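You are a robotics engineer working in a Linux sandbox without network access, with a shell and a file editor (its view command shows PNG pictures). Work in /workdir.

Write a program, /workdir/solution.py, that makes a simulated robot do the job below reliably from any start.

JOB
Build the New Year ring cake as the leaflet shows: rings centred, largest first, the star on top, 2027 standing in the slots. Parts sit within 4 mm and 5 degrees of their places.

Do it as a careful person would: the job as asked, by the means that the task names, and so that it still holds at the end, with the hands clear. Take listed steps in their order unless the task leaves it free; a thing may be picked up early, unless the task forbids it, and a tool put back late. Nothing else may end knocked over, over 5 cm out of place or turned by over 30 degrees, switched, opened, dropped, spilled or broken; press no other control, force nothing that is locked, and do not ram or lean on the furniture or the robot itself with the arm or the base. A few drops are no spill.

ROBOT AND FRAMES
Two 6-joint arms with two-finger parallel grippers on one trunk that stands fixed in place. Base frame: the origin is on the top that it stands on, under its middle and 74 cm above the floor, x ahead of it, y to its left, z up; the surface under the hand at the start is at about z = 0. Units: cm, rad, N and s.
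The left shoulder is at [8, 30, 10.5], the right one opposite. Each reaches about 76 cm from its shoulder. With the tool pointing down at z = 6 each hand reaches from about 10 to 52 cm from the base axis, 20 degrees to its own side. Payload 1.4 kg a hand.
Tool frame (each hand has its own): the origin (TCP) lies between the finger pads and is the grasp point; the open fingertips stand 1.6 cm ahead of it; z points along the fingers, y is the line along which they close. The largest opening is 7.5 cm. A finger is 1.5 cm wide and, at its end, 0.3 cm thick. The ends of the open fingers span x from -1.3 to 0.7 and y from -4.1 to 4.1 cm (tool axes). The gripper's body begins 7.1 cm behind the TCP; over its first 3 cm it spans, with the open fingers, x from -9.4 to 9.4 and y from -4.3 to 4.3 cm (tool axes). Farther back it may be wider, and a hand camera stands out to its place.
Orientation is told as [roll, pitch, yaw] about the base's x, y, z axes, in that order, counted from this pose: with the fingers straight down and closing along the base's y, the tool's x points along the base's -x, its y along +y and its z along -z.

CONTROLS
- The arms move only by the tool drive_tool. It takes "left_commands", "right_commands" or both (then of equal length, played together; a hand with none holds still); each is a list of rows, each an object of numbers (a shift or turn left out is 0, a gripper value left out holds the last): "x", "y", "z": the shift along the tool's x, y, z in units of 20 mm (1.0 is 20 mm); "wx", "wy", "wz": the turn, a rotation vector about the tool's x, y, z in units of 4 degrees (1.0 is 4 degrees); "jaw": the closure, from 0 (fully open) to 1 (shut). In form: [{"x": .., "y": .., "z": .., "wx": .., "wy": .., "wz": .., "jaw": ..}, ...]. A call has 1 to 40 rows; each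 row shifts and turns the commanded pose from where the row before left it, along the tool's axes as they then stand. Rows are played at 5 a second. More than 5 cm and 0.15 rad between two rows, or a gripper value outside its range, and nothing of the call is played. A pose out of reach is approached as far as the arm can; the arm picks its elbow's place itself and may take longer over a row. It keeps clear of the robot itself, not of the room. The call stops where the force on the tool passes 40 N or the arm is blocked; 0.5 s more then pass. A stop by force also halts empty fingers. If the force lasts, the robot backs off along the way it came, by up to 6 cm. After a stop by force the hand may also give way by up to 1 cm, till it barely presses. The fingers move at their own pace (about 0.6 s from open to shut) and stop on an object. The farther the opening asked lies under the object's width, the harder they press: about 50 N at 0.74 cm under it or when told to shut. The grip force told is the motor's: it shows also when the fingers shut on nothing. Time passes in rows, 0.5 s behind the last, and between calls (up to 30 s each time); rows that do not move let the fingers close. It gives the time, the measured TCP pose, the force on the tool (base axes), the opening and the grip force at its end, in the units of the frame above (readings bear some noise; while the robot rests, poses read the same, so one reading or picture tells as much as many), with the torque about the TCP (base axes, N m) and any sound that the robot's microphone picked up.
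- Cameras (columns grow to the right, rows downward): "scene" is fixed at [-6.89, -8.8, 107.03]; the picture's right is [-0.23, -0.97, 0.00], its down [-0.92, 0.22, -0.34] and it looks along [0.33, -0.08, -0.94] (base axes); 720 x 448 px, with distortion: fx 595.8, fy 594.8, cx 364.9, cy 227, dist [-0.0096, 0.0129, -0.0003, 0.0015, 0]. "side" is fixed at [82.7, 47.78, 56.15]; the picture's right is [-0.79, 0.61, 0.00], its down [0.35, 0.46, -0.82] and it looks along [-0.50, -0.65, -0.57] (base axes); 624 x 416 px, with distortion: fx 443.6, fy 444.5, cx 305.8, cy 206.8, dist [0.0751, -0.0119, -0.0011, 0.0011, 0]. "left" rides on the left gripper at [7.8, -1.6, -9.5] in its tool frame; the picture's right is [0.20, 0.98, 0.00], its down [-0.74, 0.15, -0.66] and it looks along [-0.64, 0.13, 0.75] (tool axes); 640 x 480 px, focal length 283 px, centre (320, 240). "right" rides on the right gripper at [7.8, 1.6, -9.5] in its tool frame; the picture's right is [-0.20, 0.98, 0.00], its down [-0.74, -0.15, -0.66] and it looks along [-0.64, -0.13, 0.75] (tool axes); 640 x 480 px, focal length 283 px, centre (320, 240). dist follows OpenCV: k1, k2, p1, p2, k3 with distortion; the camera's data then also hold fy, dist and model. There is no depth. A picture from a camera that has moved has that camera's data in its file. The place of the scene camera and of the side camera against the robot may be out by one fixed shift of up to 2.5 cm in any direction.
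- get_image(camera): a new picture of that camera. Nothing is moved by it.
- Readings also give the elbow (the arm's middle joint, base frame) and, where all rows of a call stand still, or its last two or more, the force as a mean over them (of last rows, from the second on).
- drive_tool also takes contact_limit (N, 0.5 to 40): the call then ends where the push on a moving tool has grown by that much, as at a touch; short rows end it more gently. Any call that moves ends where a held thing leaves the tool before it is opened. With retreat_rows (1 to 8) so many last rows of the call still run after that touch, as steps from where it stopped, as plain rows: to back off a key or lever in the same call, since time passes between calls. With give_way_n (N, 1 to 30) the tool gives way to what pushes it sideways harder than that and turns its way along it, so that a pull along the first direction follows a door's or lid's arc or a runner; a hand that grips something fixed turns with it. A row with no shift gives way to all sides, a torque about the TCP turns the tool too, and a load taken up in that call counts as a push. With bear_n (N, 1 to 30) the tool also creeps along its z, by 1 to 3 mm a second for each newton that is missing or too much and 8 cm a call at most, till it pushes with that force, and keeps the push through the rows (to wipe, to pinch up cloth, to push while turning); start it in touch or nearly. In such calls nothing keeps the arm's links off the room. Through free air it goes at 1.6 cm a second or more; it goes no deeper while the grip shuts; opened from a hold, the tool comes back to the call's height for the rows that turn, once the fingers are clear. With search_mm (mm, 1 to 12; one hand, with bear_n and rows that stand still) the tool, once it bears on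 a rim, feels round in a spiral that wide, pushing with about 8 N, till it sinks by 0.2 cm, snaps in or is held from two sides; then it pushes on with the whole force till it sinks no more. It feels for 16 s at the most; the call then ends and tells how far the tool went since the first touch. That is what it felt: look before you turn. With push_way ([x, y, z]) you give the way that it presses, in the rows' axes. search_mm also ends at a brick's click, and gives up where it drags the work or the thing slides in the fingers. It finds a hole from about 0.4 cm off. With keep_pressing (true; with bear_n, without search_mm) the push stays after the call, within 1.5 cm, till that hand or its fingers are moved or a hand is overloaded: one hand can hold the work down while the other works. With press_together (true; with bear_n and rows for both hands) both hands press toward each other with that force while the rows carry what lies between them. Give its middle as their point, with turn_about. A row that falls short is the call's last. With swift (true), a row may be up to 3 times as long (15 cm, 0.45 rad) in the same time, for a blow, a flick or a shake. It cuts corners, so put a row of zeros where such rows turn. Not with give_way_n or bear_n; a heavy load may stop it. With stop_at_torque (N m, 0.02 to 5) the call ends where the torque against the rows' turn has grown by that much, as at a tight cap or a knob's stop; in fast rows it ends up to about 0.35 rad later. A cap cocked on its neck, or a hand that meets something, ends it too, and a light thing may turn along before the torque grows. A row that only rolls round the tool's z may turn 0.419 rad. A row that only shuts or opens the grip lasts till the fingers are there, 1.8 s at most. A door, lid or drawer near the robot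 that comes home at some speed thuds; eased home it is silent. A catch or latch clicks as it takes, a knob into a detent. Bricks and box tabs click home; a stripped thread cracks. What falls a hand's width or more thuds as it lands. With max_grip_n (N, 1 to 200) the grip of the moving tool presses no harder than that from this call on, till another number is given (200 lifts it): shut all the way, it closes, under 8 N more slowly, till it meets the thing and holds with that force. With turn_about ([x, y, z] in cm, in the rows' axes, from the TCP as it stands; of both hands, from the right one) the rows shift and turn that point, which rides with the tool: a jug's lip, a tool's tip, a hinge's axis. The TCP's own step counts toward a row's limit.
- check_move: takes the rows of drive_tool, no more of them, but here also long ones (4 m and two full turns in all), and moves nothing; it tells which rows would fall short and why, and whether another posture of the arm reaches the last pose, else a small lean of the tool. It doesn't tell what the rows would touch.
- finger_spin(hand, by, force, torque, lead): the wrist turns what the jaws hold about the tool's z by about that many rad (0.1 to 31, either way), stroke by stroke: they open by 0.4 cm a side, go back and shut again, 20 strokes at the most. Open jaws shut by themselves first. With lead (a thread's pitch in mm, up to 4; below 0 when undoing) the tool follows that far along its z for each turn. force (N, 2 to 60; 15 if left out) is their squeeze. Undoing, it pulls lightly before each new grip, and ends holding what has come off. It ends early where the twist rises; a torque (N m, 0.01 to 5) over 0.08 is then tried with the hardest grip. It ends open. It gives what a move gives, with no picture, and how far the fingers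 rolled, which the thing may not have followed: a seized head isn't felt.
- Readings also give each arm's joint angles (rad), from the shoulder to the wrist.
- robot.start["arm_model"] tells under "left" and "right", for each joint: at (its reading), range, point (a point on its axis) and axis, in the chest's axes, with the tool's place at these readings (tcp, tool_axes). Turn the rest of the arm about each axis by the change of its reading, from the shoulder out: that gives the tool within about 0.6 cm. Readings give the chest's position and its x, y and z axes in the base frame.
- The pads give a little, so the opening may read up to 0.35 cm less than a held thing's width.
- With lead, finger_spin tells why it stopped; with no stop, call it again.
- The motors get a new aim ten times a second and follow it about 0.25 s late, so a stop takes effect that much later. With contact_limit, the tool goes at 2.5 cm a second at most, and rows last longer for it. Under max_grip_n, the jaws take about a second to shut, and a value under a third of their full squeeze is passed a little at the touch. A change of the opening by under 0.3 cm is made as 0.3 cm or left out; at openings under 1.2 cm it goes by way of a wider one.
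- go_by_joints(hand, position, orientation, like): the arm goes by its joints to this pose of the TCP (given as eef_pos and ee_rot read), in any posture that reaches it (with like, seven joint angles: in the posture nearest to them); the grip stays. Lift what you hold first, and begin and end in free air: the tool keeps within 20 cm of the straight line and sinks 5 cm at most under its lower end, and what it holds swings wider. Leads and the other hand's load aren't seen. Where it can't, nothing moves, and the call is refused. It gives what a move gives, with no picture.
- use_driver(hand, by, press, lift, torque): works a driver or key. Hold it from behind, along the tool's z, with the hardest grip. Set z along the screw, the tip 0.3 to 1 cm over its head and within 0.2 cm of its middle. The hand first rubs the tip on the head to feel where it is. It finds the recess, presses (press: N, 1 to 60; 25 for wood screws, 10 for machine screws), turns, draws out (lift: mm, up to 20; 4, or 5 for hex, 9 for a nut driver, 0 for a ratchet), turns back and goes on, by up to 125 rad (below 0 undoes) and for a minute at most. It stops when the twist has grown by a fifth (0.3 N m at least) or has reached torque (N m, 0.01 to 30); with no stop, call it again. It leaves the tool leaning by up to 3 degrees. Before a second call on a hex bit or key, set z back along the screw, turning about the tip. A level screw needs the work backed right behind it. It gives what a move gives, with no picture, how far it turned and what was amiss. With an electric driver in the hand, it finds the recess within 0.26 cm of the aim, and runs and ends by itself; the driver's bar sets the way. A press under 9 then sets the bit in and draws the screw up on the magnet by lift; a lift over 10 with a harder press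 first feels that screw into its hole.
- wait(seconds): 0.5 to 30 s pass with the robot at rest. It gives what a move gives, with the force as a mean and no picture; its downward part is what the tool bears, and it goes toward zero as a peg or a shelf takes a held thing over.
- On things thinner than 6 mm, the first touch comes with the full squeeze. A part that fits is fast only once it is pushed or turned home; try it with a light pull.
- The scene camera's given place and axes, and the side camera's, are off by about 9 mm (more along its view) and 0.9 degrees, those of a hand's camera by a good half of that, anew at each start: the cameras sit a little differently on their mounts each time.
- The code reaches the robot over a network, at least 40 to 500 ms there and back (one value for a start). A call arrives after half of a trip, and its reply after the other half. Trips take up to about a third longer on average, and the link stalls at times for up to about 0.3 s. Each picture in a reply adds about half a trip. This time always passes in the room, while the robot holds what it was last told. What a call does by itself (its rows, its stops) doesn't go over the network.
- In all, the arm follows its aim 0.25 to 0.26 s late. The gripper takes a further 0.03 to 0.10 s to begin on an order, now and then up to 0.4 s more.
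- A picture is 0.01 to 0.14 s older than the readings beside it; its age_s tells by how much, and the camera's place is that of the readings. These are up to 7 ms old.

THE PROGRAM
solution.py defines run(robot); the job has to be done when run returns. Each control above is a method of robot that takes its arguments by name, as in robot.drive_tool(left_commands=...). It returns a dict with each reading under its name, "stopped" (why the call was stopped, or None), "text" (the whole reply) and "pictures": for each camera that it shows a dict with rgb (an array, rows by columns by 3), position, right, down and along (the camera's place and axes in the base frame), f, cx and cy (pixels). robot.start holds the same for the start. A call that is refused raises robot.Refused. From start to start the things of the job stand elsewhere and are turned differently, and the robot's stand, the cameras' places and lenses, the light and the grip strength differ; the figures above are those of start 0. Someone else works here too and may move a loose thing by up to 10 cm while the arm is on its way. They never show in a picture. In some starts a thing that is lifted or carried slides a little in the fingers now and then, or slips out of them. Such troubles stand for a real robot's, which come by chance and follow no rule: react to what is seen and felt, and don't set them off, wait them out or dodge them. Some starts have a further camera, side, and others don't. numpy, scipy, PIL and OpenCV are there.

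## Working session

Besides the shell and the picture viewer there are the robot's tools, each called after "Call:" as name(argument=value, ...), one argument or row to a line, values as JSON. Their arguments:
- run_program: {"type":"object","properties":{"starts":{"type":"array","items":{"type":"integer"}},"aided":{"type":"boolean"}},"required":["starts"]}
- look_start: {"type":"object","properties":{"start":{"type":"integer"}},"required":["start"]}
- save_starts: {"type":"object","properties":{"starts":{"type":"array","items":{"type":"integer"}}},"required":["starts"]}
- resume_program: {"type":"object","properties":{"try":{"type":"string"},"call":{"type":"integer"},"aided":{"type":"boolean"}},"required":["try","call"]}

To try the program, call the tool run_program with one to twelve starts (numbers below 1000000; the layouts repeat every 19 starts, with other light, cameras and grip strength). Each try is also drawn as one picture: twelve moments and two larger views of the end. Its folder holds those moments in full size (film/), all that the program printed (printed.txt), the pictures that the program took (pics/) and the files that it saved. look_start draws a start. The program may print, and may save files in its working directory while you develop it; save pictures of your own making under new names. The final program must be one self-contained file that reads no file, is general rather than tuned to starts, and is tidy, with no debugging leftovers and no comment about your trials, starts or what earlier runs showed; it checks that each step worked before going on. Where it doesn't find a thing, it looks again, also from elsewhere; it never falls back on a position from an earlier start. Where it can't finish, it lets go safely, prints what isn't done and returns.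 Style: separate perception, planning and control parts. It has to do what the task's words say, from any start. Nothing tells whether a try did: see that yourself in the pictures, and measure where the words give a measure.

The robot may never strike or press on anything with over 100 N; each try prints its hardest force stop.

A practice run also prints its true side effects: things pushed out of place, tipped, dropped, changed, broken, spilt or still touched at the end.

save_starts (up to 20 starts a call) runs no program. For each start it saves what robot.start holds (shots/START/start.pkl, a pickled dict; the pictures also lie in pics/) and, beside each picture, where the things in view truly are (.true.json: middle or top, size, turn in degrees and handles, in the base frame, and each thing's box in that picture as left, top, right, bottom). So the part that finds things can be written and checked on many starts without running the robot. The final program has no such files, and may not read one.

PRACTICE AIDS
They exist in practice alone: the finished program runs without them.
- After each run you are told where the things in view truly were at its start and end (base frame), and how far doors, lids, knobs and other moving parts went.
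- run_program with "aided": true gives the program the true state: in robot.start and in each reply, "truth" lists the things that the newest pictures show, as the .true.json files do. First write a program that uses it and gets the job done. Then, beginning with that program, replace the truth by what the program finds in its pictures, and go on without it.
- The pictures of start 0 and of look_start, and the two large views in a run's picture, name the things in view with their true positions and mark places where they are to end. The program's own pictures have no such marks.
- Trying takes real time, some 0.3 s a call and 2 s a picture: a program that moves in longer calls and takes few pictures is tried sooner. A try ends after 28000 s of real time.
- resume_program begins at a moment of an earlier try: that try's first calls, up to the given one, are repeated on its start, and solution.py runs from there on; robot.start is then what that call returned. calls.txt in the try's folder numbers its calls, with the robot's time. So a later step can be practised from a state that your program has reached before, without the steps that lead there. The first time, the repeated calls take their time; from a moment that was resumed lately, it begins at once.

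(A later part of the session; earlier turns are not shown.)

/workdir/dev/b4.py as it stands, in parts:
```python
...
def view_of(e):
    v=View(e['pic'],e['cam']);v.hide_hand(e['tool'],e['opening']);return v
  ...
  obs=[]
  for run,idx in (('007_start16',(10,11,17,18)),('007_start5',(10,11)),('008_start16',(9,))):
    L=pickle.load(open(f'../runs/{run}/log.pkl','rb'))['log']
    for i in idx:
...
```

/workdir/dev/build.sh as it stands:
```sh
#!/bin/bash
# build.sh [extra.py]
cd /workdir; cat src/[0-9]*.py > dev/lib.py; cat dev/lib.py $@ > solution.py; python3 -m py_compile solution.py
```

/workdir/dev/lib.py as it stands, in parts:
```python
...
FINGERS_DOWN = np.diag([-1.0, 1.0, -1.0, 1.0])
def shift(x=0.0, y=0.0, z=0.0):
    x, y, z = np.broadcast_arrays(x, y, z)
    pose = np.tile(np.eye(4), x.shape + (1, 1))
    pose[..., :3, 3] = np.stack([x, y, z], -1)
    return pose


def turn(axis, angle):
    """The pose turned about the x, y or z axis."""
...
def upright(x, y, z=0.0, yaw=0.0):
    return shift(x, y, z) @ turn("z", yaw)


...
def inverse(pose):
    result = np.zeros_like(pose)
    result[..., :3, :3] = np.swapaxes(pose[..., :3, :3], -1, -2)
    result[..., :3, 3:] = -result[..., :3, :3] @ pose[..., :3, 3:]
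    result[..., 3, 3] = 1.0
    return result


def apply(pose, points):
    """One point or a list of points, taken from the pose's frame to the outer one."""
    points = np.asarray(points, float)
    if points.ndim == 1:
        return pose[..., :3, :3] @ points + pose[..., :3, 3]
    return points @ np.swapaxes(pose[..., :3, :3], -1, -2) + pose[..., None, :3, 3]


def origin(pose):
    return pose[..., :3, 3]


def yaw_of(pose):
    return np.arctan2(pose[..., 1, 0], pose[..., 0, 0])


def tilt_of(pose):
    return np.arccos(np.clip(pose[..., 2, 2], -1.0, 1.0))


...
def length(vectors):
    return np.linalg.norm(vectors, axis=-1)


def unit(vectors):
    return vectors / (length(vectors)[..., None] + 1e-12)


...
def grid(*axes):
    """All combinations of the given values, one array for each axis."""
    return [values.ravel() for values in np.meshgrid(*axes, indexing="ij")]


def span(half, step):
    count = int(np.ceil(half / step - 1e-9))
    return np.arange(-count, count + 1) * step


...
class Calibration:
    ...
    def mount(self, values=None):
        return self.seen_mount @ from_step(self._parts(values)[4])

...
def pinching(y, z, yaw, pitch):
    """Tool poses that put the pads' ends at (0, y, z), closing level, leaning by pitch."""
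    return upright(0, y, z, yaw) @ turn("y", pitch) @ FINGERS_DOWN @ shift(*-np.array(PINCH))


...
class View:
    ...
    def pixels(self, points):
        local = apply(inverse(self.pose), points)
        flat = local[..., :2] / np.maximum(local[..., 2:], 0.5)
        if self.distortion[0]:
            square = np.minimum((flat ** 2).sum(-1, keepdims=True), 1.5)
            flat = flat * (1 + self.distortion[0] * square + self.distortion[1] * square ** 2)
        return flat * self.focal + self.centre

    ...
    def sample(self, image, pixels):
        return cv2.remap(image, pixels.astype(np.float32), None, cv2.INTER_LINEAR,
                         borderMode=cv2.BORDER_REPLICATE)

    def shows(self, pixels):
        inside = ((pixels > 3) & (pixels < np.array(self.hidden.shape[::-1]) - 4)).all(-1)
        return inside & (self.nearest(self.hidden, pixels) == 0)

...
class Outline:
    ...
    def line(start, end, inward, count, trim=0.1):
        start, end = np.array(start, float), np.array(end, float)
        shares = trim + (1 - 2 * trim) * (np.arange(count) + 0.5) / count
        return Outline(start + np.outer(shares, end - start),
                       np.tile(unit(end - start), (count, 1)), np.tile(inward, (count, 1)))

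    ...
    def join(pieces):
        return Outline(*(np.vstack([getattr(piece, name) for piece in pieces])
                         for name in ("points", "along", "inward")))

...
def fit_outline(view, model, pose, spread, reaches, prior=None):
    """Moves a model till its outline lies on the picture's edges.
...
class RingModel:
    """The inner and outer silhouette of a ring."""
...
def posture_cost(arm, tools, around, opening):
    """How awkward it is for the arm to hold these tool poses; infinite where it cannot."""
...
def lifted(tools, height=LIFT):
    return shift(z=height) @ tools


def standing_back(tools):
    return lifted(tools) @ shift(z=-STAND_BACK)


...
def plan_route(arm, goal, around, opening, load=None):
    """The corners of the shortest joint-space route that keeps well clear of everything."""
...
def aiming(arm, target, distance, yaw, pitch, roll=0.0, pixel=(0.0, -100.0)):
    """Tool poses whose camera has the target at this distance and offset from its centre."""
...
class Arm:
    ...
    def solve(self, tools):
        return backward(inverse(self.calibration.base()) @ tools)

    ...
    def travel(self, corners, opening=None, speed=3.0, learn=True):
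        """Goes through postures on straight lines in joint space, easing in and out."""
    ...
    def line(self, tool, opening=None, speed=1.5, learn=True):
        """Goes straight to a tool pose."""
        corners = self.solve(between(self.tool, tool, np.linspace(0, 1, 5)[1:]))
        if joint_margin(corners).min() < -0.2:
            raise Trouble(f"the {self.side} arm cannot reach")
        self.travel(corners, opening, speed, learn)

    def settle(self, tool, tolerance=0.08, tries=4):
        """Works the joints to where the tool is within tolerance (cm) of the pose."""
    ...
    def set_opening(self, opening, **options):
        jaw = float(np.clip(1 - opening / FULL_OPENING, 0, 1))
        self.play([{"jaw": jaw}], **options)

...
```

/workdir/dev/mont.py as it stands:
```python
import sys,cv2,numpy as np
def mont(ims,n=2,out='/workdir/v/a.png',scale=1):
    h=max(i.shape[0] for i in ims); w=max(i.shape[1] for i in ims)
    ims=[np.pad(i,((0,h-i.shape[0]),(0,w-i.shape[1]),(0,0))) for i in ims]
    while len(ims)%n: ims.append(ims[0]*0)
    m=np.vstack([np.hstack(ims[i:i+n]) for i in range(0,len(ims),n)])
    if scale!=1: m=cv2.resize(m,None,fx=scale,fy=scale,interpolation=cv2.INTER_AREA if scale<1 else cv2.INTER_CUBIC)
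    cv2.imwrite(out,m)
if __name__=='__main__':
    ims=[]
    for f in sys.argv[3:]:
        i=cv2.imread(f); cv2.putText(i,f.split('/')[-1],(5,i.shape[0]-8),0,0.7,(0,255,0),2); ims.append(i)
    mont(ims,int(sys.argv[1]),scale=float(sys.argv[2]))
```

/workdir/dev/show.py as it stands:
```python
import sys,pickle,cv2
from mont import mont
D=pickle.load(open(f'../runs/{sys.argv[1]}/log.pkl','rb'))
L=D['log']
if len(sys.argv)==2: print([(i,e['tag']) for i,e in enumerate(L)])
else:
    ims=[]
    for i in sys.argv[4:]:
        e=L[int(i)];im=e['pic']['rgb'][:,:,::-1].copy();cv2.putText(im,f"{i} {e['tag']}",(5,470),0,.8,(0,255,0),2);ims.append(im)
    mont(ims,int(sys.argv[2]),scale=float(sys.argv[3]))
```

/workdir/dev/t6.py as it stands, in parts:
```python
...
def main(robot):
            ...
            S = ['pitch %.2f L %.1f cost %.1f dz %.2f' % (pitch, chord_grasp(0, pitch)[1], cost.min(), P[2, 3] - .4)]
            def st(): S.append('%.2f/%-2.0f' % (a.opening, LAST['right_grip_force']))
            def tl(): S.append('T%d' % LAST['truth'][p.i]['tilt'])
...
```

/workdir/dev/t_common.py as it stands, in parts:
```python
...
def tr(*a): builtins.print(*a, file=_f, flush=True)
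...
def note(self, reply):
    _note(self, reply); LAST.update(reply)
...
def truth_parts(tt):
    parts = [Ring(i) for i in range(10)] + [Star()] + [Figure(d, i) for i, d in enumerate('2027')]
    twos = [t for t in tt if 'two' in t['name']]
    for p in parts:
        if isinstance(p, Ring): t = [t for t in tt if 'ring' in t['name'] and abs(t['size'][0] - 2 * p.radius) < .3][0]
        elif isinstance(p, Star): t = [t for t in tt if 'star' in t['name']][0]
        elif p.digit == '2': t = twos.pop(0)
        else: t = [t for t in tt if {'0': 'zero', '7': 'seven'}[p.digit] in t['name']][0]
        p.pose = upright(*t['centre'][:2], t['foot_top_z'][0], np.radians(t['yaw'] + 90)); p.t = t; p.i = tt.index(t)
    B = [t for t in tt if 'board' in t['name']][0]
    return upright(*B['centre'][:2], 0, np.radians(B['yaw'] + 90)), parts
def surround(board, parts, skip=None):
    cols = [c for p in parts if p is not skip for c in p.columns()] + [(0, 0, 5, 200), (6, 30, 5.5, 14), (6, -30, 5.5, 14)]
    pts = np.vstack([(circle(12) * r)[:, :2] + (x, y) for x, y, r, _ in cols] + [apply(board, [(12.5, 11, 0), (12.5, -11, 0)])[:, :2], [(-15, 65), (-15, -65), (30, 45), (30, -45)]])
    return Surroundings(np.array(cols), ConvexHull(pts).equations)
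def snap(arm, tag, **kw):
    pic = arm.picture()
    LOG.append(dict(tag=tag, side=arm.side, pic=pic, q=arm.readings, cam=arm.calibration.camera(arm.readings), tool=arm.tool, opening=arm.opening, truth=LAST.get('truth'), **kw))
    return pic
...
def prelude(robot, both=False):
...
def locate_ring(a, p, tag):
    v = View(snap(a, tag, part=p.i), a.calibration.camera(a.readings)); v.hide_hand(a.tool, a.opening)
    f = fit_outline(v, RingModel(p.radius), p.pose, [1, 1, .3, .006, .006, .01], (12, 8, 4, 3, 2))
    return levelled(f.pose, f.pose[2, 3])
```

```bash
cd /workdir && cat > dev/t7.py <<'E'
def swing_of(p): return np.arccos(min(1, 22 / (p.radius - .8) ** 2))
def swung(p, share, s=.86):
    m = p.radius - .8; pivot = shift(0, -m + 2 * m * s, .7)
    return pivot @ turn('x', -np.asarray(share) * swing_of(p)) @ inverse(pivot)
def plan_ring(a, p, goal, around):
    m = p.radius - .8
    G = pinching(-m, .7, *grid((0, np.pi), np.arange(-.7, .15, .1)))
    C = []; J = []
    for pose in (p.pose, goal):
        F = pose @ p.symmetries; T = F @ G[:, None]; H = lifted(F @ swung(p, 1) @ G[:, None], 4)
        C.append(np.max([posture_cost(a, s, around, 3.0) for s in (T, lifted(T), standing_back(T), F @ swung(p, .5) @ G[:, None], H)], 0))
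        q = np.nan_to_num(a.solve(H)); J.append(np.stack([q[..., 1:4].sum(-1), q[..., 4], q[..., 5]], -1))
    cost = C[0][:, :, None] + C[1][:, None] + 3 * tilt_of(G @ FINGERS_DOWN)[:, None, None] ** 2 + 2 * swing_of(p) * ((J[0][:, :, None] - J[1][:, None]) ** 2).sum(-1)
    g, i, j = np.unravel_index(cost.argmin(), cost.shape)
    return G[g], p.pose @ p.symmetries[i], goal @ p.symmetries[j], cost.min()
def main(robot):
    L, a, board, parts = prelude(robot)
    c0 = origin(parts[0].goal(board))
    def tp(p): t = LAST['truth'][p.i]; return '%s T%d y%d z%s' % (np.array(t['centre'][:2]) - c0[:2], t['tilt'], t['yaw'], t['foot_top_z'])
    for i, p in enumerate(parts[:10]):
        p.pose = shift(*LAST['truth'][p.i]['centre'][:2], .4)
        goal = shift(z=.2) @ p.goal(board)
        if i: goal[2, 3] = LAST['truth'][parts[i - 1].i]['foot_top_z'][1]
        G, A, B, cost = plan_ring(a, p, goal, surround(board, parts, p))
        tr('ring', i, 'cost %.1f pitch %.1f swing %d' % (cost, tilt_of(G @ FINGERS_DOWN), np.degrees(swing_of(p))), 'yaws', np.degrees([yaw_of(A), yaw_of(B), yaw_of(G @ FINGERS_DOWN)]))
        if not np.isfinite(cost): break
        a.travel(plan_route(a, a.solve(standing_back(A @ G)), surround(board, parts), 3.0), opening=3.0)
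        P = locate_ring(a, p, 'before'); A[:3, 3] = origin(P); T = A @ G
        a.line(lifted(T, 1.8)); a.settle(lifted(T, 1.8), .15); a.line(T, learn=False); a.settle(T, .12, 2)
        def st(tag): tr('   ', tag, '%.2f/%-2.0f' % (a.opening, LAST['right_grip_force']), tp(p))
        try:
            a.set_opening(0, max_grip_n=6 if i < 5 else 4); a.note(robot.wait(seconds=1.5)); st('shut'); snap(a, 'shut', part=p.i)
            sh = np.linspace(0, 1, 7)[1:]
            a.travel(list(a.solve(lifted(A @ swung(p, sh) @ G, .3 * sh))), speed=2.0); st('swung')
            up = lifted(A @ swung(p, 1) @ G, 3); a.line(up); st('up'); snap(a, 'lift', part=p.i)
            m = p.radius - .8; d = (m + .6 - (-m + 2 * m * .86)) if i and swing_of(p) > 0 else 0
            over = lifted(B @ shift(0, d, 0) @ swung(p, 1) @ G, 2)
            load = np.c_[apply(inverse(G), p.spheres[:, :3]), p.spheres[:, 3]]
            a.travel(plan_route(a, a.solve(over), surround(board, parts, p), 1.2, load), speed=2.5); st('over'); snap(a, 'over', part=p.i)
            sh = np.linspace(1, 0, 7)
            a.travel(list(a.solve(lifted(B @ shift(0, d, 0) @ swung(p, sh) @ G, .25))), speed=2.0); st('down'); snap(a, 'down', part=p.i)
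            T = lifted(B @ G, .25); a.line(T, learn=False); a.settle(T, .12, 2); st('back')
            for k in range(2):
                e = c0[:2] - LAST['truth'][p.i]['centre'][:2]
                if length(e) > .12: T = shift(*e) @ T; a.settle(T, .08, 2); st('fix')
            a.settle(lifted(T, -.3), .1, 1); st('low'); snap(a, 'low', part=p.i)
        except Trouble as e: tr(e); break
        a.set_opening(3.0); st('open')
        T = a.tool; a.line(lifted(T)); a.line(standing_back(T)); snap(a, 'placed', part=p.i)
        p.pose = goal
        tools = aiming(a, origin(goal), *grid((14 + p.radius, 18 + p.radius), span(1.5, .3), np.arange(-.3, .7, .1), (0,)), pixel=(0, -90))
        cost = posture_cost(a, tools, surround(board, parts), 3.0) + 4 * np.arccos(-unit(origin(goal) - origin(tools @ a.calibration.mount()))[:, 2])
        a.travel(plan_route(a, a.solve(tools[cost.argmin()]), surround(board, parts), 3.0)); snap(a, 'above', part=p.i)
        tr('   stack', ' | '.join(tp(q) for q in parts[:i + 1]))
E
dev/build.sh dev/t_common.py dev/t7.py
```

```text
(no output)
```

Call:
run_program(
  starts=[5],
  aided=true,
)

```text
start 5: the program ran to its end; ended at 171 s after 100 calls; force stops 0; side effects: none; picture: runs/013_start5/film.png
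truly, at the start (base frame, cm): slate cake board middle [41.5, -21.0, 1.0], turned -90.0 degrees; almond ring middle [29.1, 12.5, 1.1], turned -88.0 degrees; almond ring middle [41.9, -58.0, 1.1], turned -96.0 degrees; almond ring middle [45.8, 1.5, 1.1], turned -88.0 degrees; almond ring middle [29.8, -44.1, 1.1], turned -96.0 degrees; almond ring middle [22.8, -58.2, 1.1], turned -96.0 degrees; almond ring middle [48.3, 16.4, 1.1], turned -88.0 degrees; almond ring middle [29.1, 12.5, 1.1], turned -88.0 degrees; almond ring middle [41.9, -58.0, 1.1], turned -96.0 degrees; almond ring middle [45.8, 1.5, 1.1], turned -88.0 degrees; almond ring middle [29.8, -44.1, 1.1], turned -96.0 degrees; chocolate star topper middle [25.9, -2.6, 3.9], turned -88.0 degrees; chocolate figure two middle [21.8, -18.6, 3.7], turned -86.0 degrees; chocolate figure zero middle [22.5, -30.6, 3.7], turned -86.0 degrees; chocolate figure two middle [22.1, -24.5, 3.7], turned -86.0 degrees; chocolate figure seven middle [21.4, -12.7, 3.7], turned -86.0 degrees
truly, at the end (base frame, cm): slate cake board middle [41.5, -21.0, 1.0], turned -90.0 degrees; almond ring middle [44.9, -20.6, 1.9], turned -152.0 degrees; almond ring middle [44.0, -22.3, 3.3], turned -66.0 degrees; almond ring middle [45.0, -21.5, 4.7], turned -126.0 degrees; almond ring middle [29.8, -44.1, 1.1], turned -96.0 degrees; almond ring middle [22.8, -58.2, 1.1], turned -96.0 degrees; almond ring middle [48.3, 16.4, 1.1], turned -88.0 degrees; almond ring middle [29.0, 12.7, 1.1], turned -88.0 degrees; almond ring middle [42.2, -57.4, 1.1], turned -97.0 degrees; almond ring middle [45.8, 1.5, 1.1], turned -88.0 degrees; almond ring middle [29.8, -44.1, 1.1], turned -96.0 degrees; chocolate star topper middle [25.9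, -2.6, 3.9], turned -88.0 degrees; chocolate figure two middle [21.8, -18.6, 3.7], turned -86.0 degrees; chocolate figure zero middle [22.5, -30.6, 3.7], turned -86.0 degrees; chocolate figure two middle [22.1, -24.5, 3.7], turned -86.0 degrees; chocolate figure seven middle [21.4, -12.7, 3.7], turned -86.0 degrees
```

```bash
cd /workdir && cat runs/013_start5/trace.txt
```

```text
cal 0.9893617021276596 [ 8.16  1.02 -9.51] [0.99, 0.85, 0.92, 0.91, 0.99, 0.88, 1.0, 0.86, 0.95] [0.34 0.3 ] [-0.02  0.03  0.35  0.67  0.46 -3.15]
ring 0 cost 2.1 pitch 0.4 swing 64 yaws [-150.  150.  180.]
    shut 1.19/18 [-15.4  33.6] T0 y-93 z[0.4, 1.8]
    swung 1.16/4  [-13.8  30.4] T62 y-115 z[-4.5, 15.7]
    up 1.16/4  [-14.   30.6] T64 y-117 z[-2.4, 18.2]
    over 1.16/4  [-2.1 -2.6] T65 y-178 z[-2.3, 18.4]
    down 1.16/4  [-0.3  0.1] T1 y-153 z[1.1, 2.8]
    back 1.16/4  [-0.3  0.2] T1 y-153 z[1.1, 2.8]
    fix 1.16/4  [-0.1  0.1] T1 y-153 z[1.1, 2.8]
    fix 1.16/4  [0.2 0. ] T2 y-153 z[1.1, 3.1]
    low 1.16/5  [0.2 0. ] T0 y-153 z[1.2, 2.7]
    open 3.05/0  [0.2 0. ] T0 y-153 z[1.2, 2.6]
   stack [0.2 0. ] T0 y-153 z[1.2, 2.6]
ring 1 cost 3.2 pitch 0.6 swing 59 yaws [ 135. -180.  180.]
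    shut 1.30/3  [ -2.3 -37. ] T0 y-97 z[0.4, 1.8]
    swung 1.24/4  [ -4.3 -38.7] T59 y-77 z[-3.8, 14.6]
    up 1.24/3  [ -4.2 -37.6] T69 y-68 z[-2.4, 16.7]
    over 1.24/3  [-1.  -4.1] T68 y-23 z[-0.6, 18.4]
    down 1.22/3  [-0.9 -2.4] T9 y-56 z[0.7, 5.5]
    back 1.22/3  [-0.9  0.2] T9 y-57 z[0.8, 5.5]
    fix 1.22/2  [ 0.  -0.1] T8 y-56 z[0.7, 5.2]
    low 1.22/2  [ 0.1 -0.1] T9 y-57 z[0.7, 5.2]
    open 3.02/0  [-0.7  0.2] T0 y-63 z[2.6, 4.0]
   stack [0.9 0.4] T0 y-152 z[1.2, 2.6] | [-0.7  0.2] T0 y-63 z[2.6, 4.0]
ring 2 cost 1.6 pitch 0.3 swing 52 yaws [-150. -180.  180.]
    shut 1.32/2  [ 1.7 22.6] T0 y-88 z[0.4, 1.8]
    swung 1.32/2  [ 2.9 20.8] T47 y-100 z[-2.5, 11.9]
    up 1.32/3  [ 2.3 21.5] T58 y-107 z[-0.9, 15.7]
    over 1.32/2  [-0.2 -3. ] T63 y-142 z[0.2, 17.5]
the right arm was stopped: stopped in row 10 (right hand): the held thing left the tool; the commanded pose is now the measured one
```

```bash
cd /workdir/dev && python3 show.py 013_start5; python3 show.py 013_start5 3 1 13 14 15 17 20 21 22 23 25
```

```text
[(0, 'park'), (1, 'cal'), (2, 'cal'), (3, 'cal'), (4, 'cal'), (5, 'cal'), (6, 'cal'), (7, 'cal'), (8, 'cal'), (9, 'cal'), (10, 'before'), (11, 'shut'), (12, 'lift'), (13, 'over'), (14, 'down'), (15, 'low'), (16, 'placed'), (17, 'above'), (18, 'before'), (19, 'shut'), (20, 'lift'), (21, 'over'), (22, 'down'), (23, 'low'), (24, 'placed'), (25, 'above'), (26, 'before'), (27, 'shut'), (28, 'lift'), (29, 'over')]
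```

View /workdir/v/a.png

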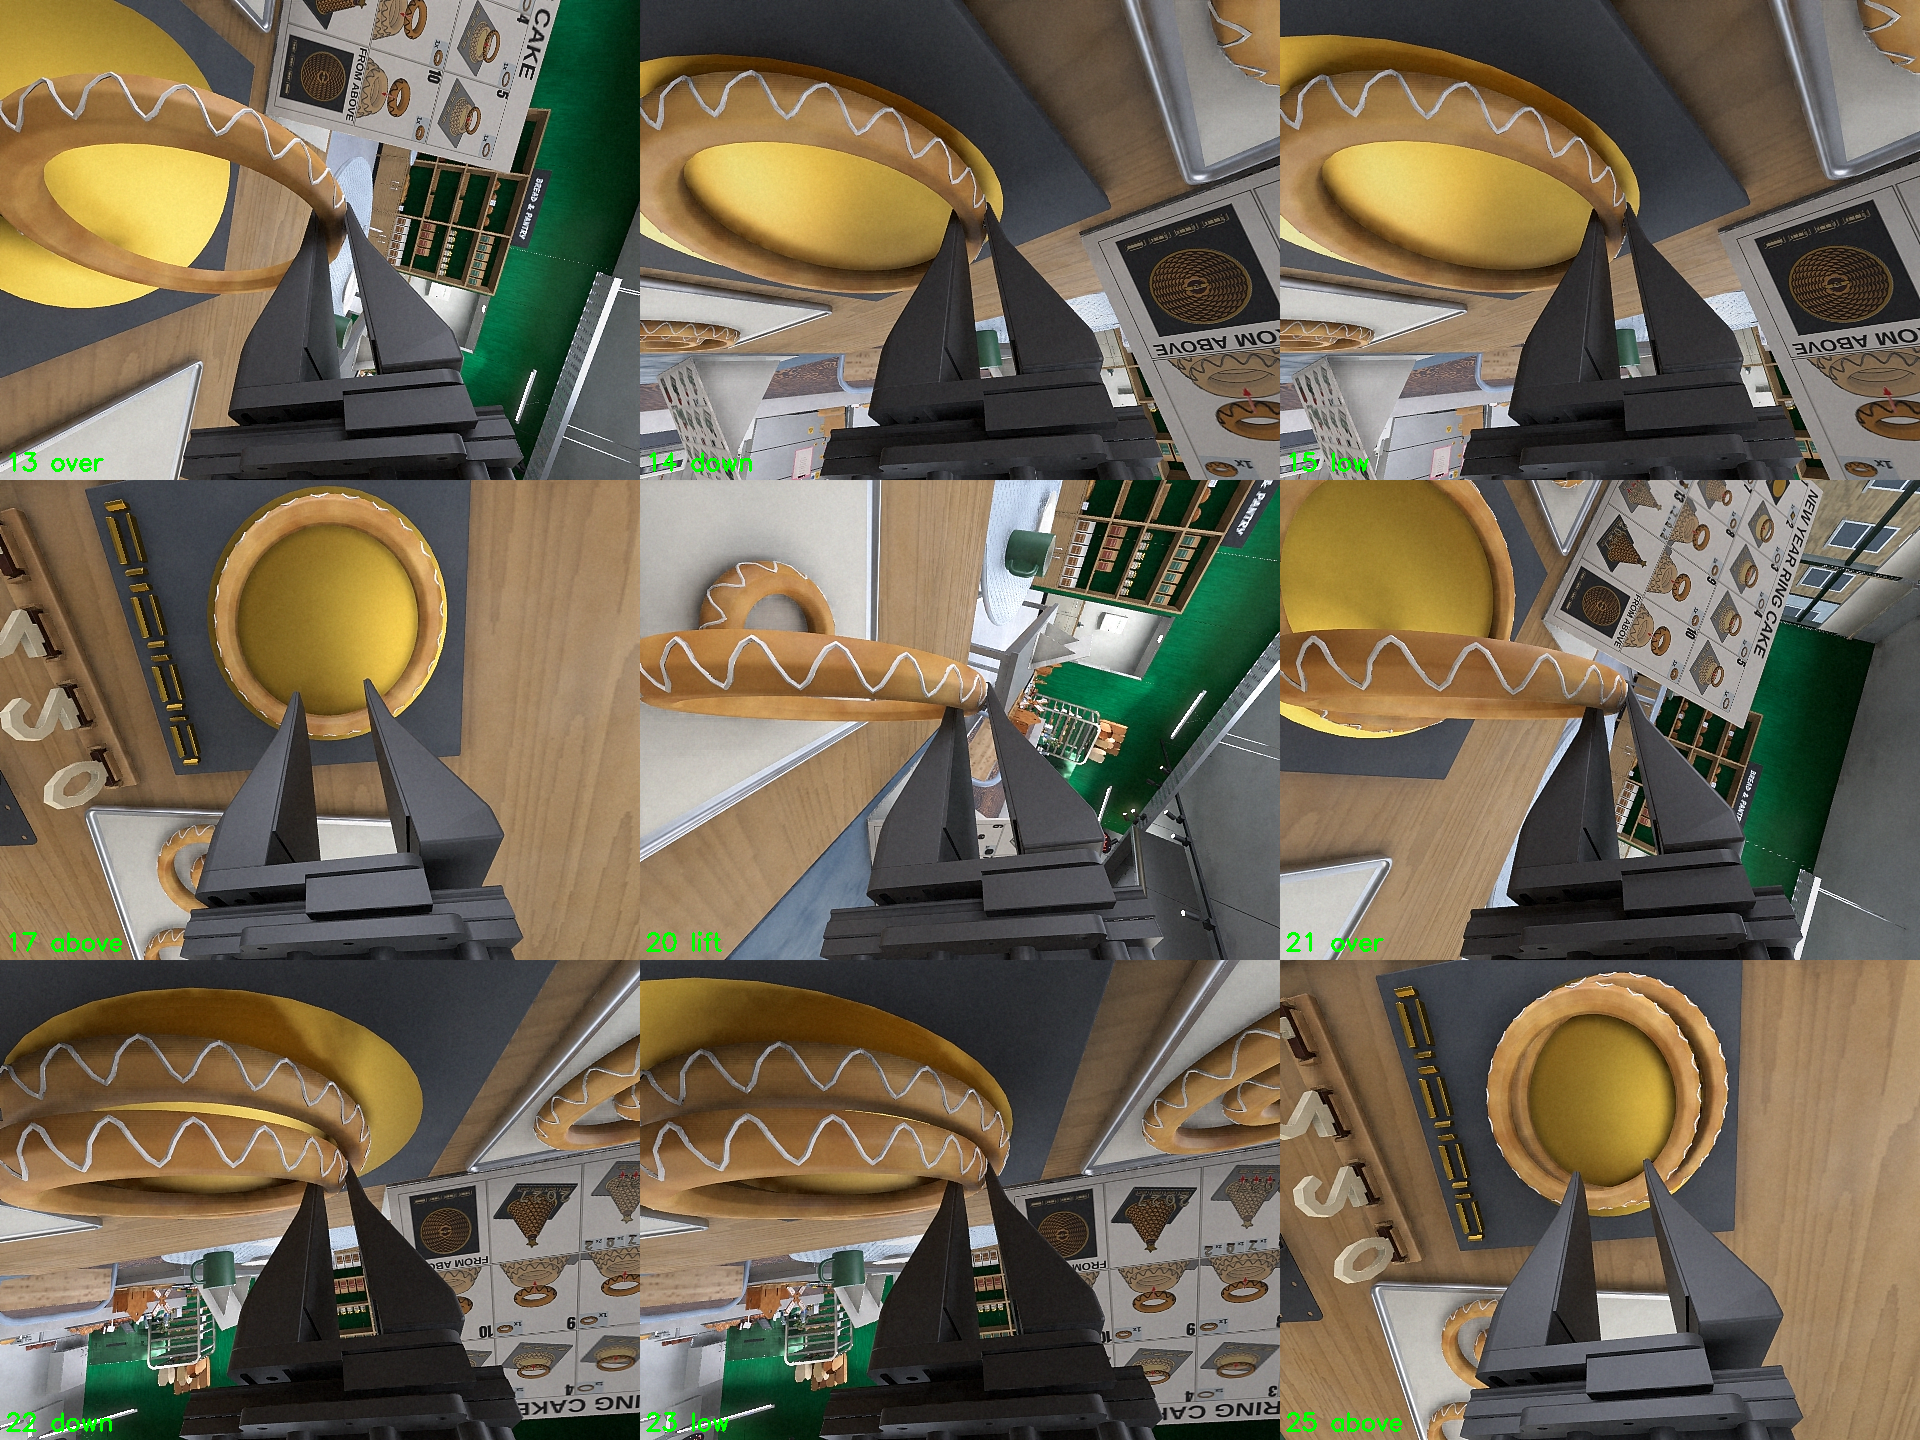

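```bash
cd /workdir/dev && cat > b10.py <<'E'
from b4 import *
ims=[]
for run,idx in (('011_start5',(10,17,24,31)),('011_start8',(10,17,24,31)),('007_start16',(10,17))):
    L=pickle.load(open(f'../runs/{run}/log.pkl','rb'))['log']
    for i in idx:
        v=view_of(L[i])
        for t in L[i]['truth']:
            if 'ring' not in t['name'] or t['foot_top_z'][0]!=.4: continue
            r=t['size'][0]/2;P=upright(*t['centre'][:2],.4,np.radians(t['yaw']))
            if length(origin(P)-v.eye)>24: continue
            f=fit_outline(v,RingModel(r),P,[1,1,.5,.01,.01,.001],(12,8,4,3,2))
            if f.count<50 or f.share<.75: continue
            ph,ps=np.meshgrid(np.radians(np.arange(0,360,.25)),np.radians(np.arange(110,-90,-2.)))
            rr=r-.77+.78*np.cos(ps);pts=np.stack([rr*np.cos(ph),rr*np.sin(ph),.7+.8*np.sin(ps)],-1)
            n=np.stack([np.cos(ps)*np.cos(ph),np.cos(ps)*np.sin(ph),np.sin(ps)],-1);eye=apply(inverse(f.pose),v.eye)
            px=v.pixels(apply(f.pose,pts));im=v.sample(v.rgb,px)*(((eye-pts)*n).sum(-1)>0)[...,None]*v.shows(px)[...,None]
            im=np.ascontiguousarray(im[:,:,::-1].astype('u1'));cv2.putText(im,f'{2*r:.1f} {run} {i}',(5,95),0,.5,(0,255,0),1)
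            for a in range(0,1440,120): cv2.line(im,(a,0),(a,8),(0,255,0),1)
            cv2.line(im,(0,55),(10,55),(0,255,0),1)
            ims.append((r,im))
ims.sort(key=lambda x:-x[0]);seen={};out=[]
for r,im in ims:
    seen[r]=seen.get(r,0)+1
    if seen[r]<=2: out.append(im)
mont(out,1)
E
python3 b10.py
```

```text
(no output)
```

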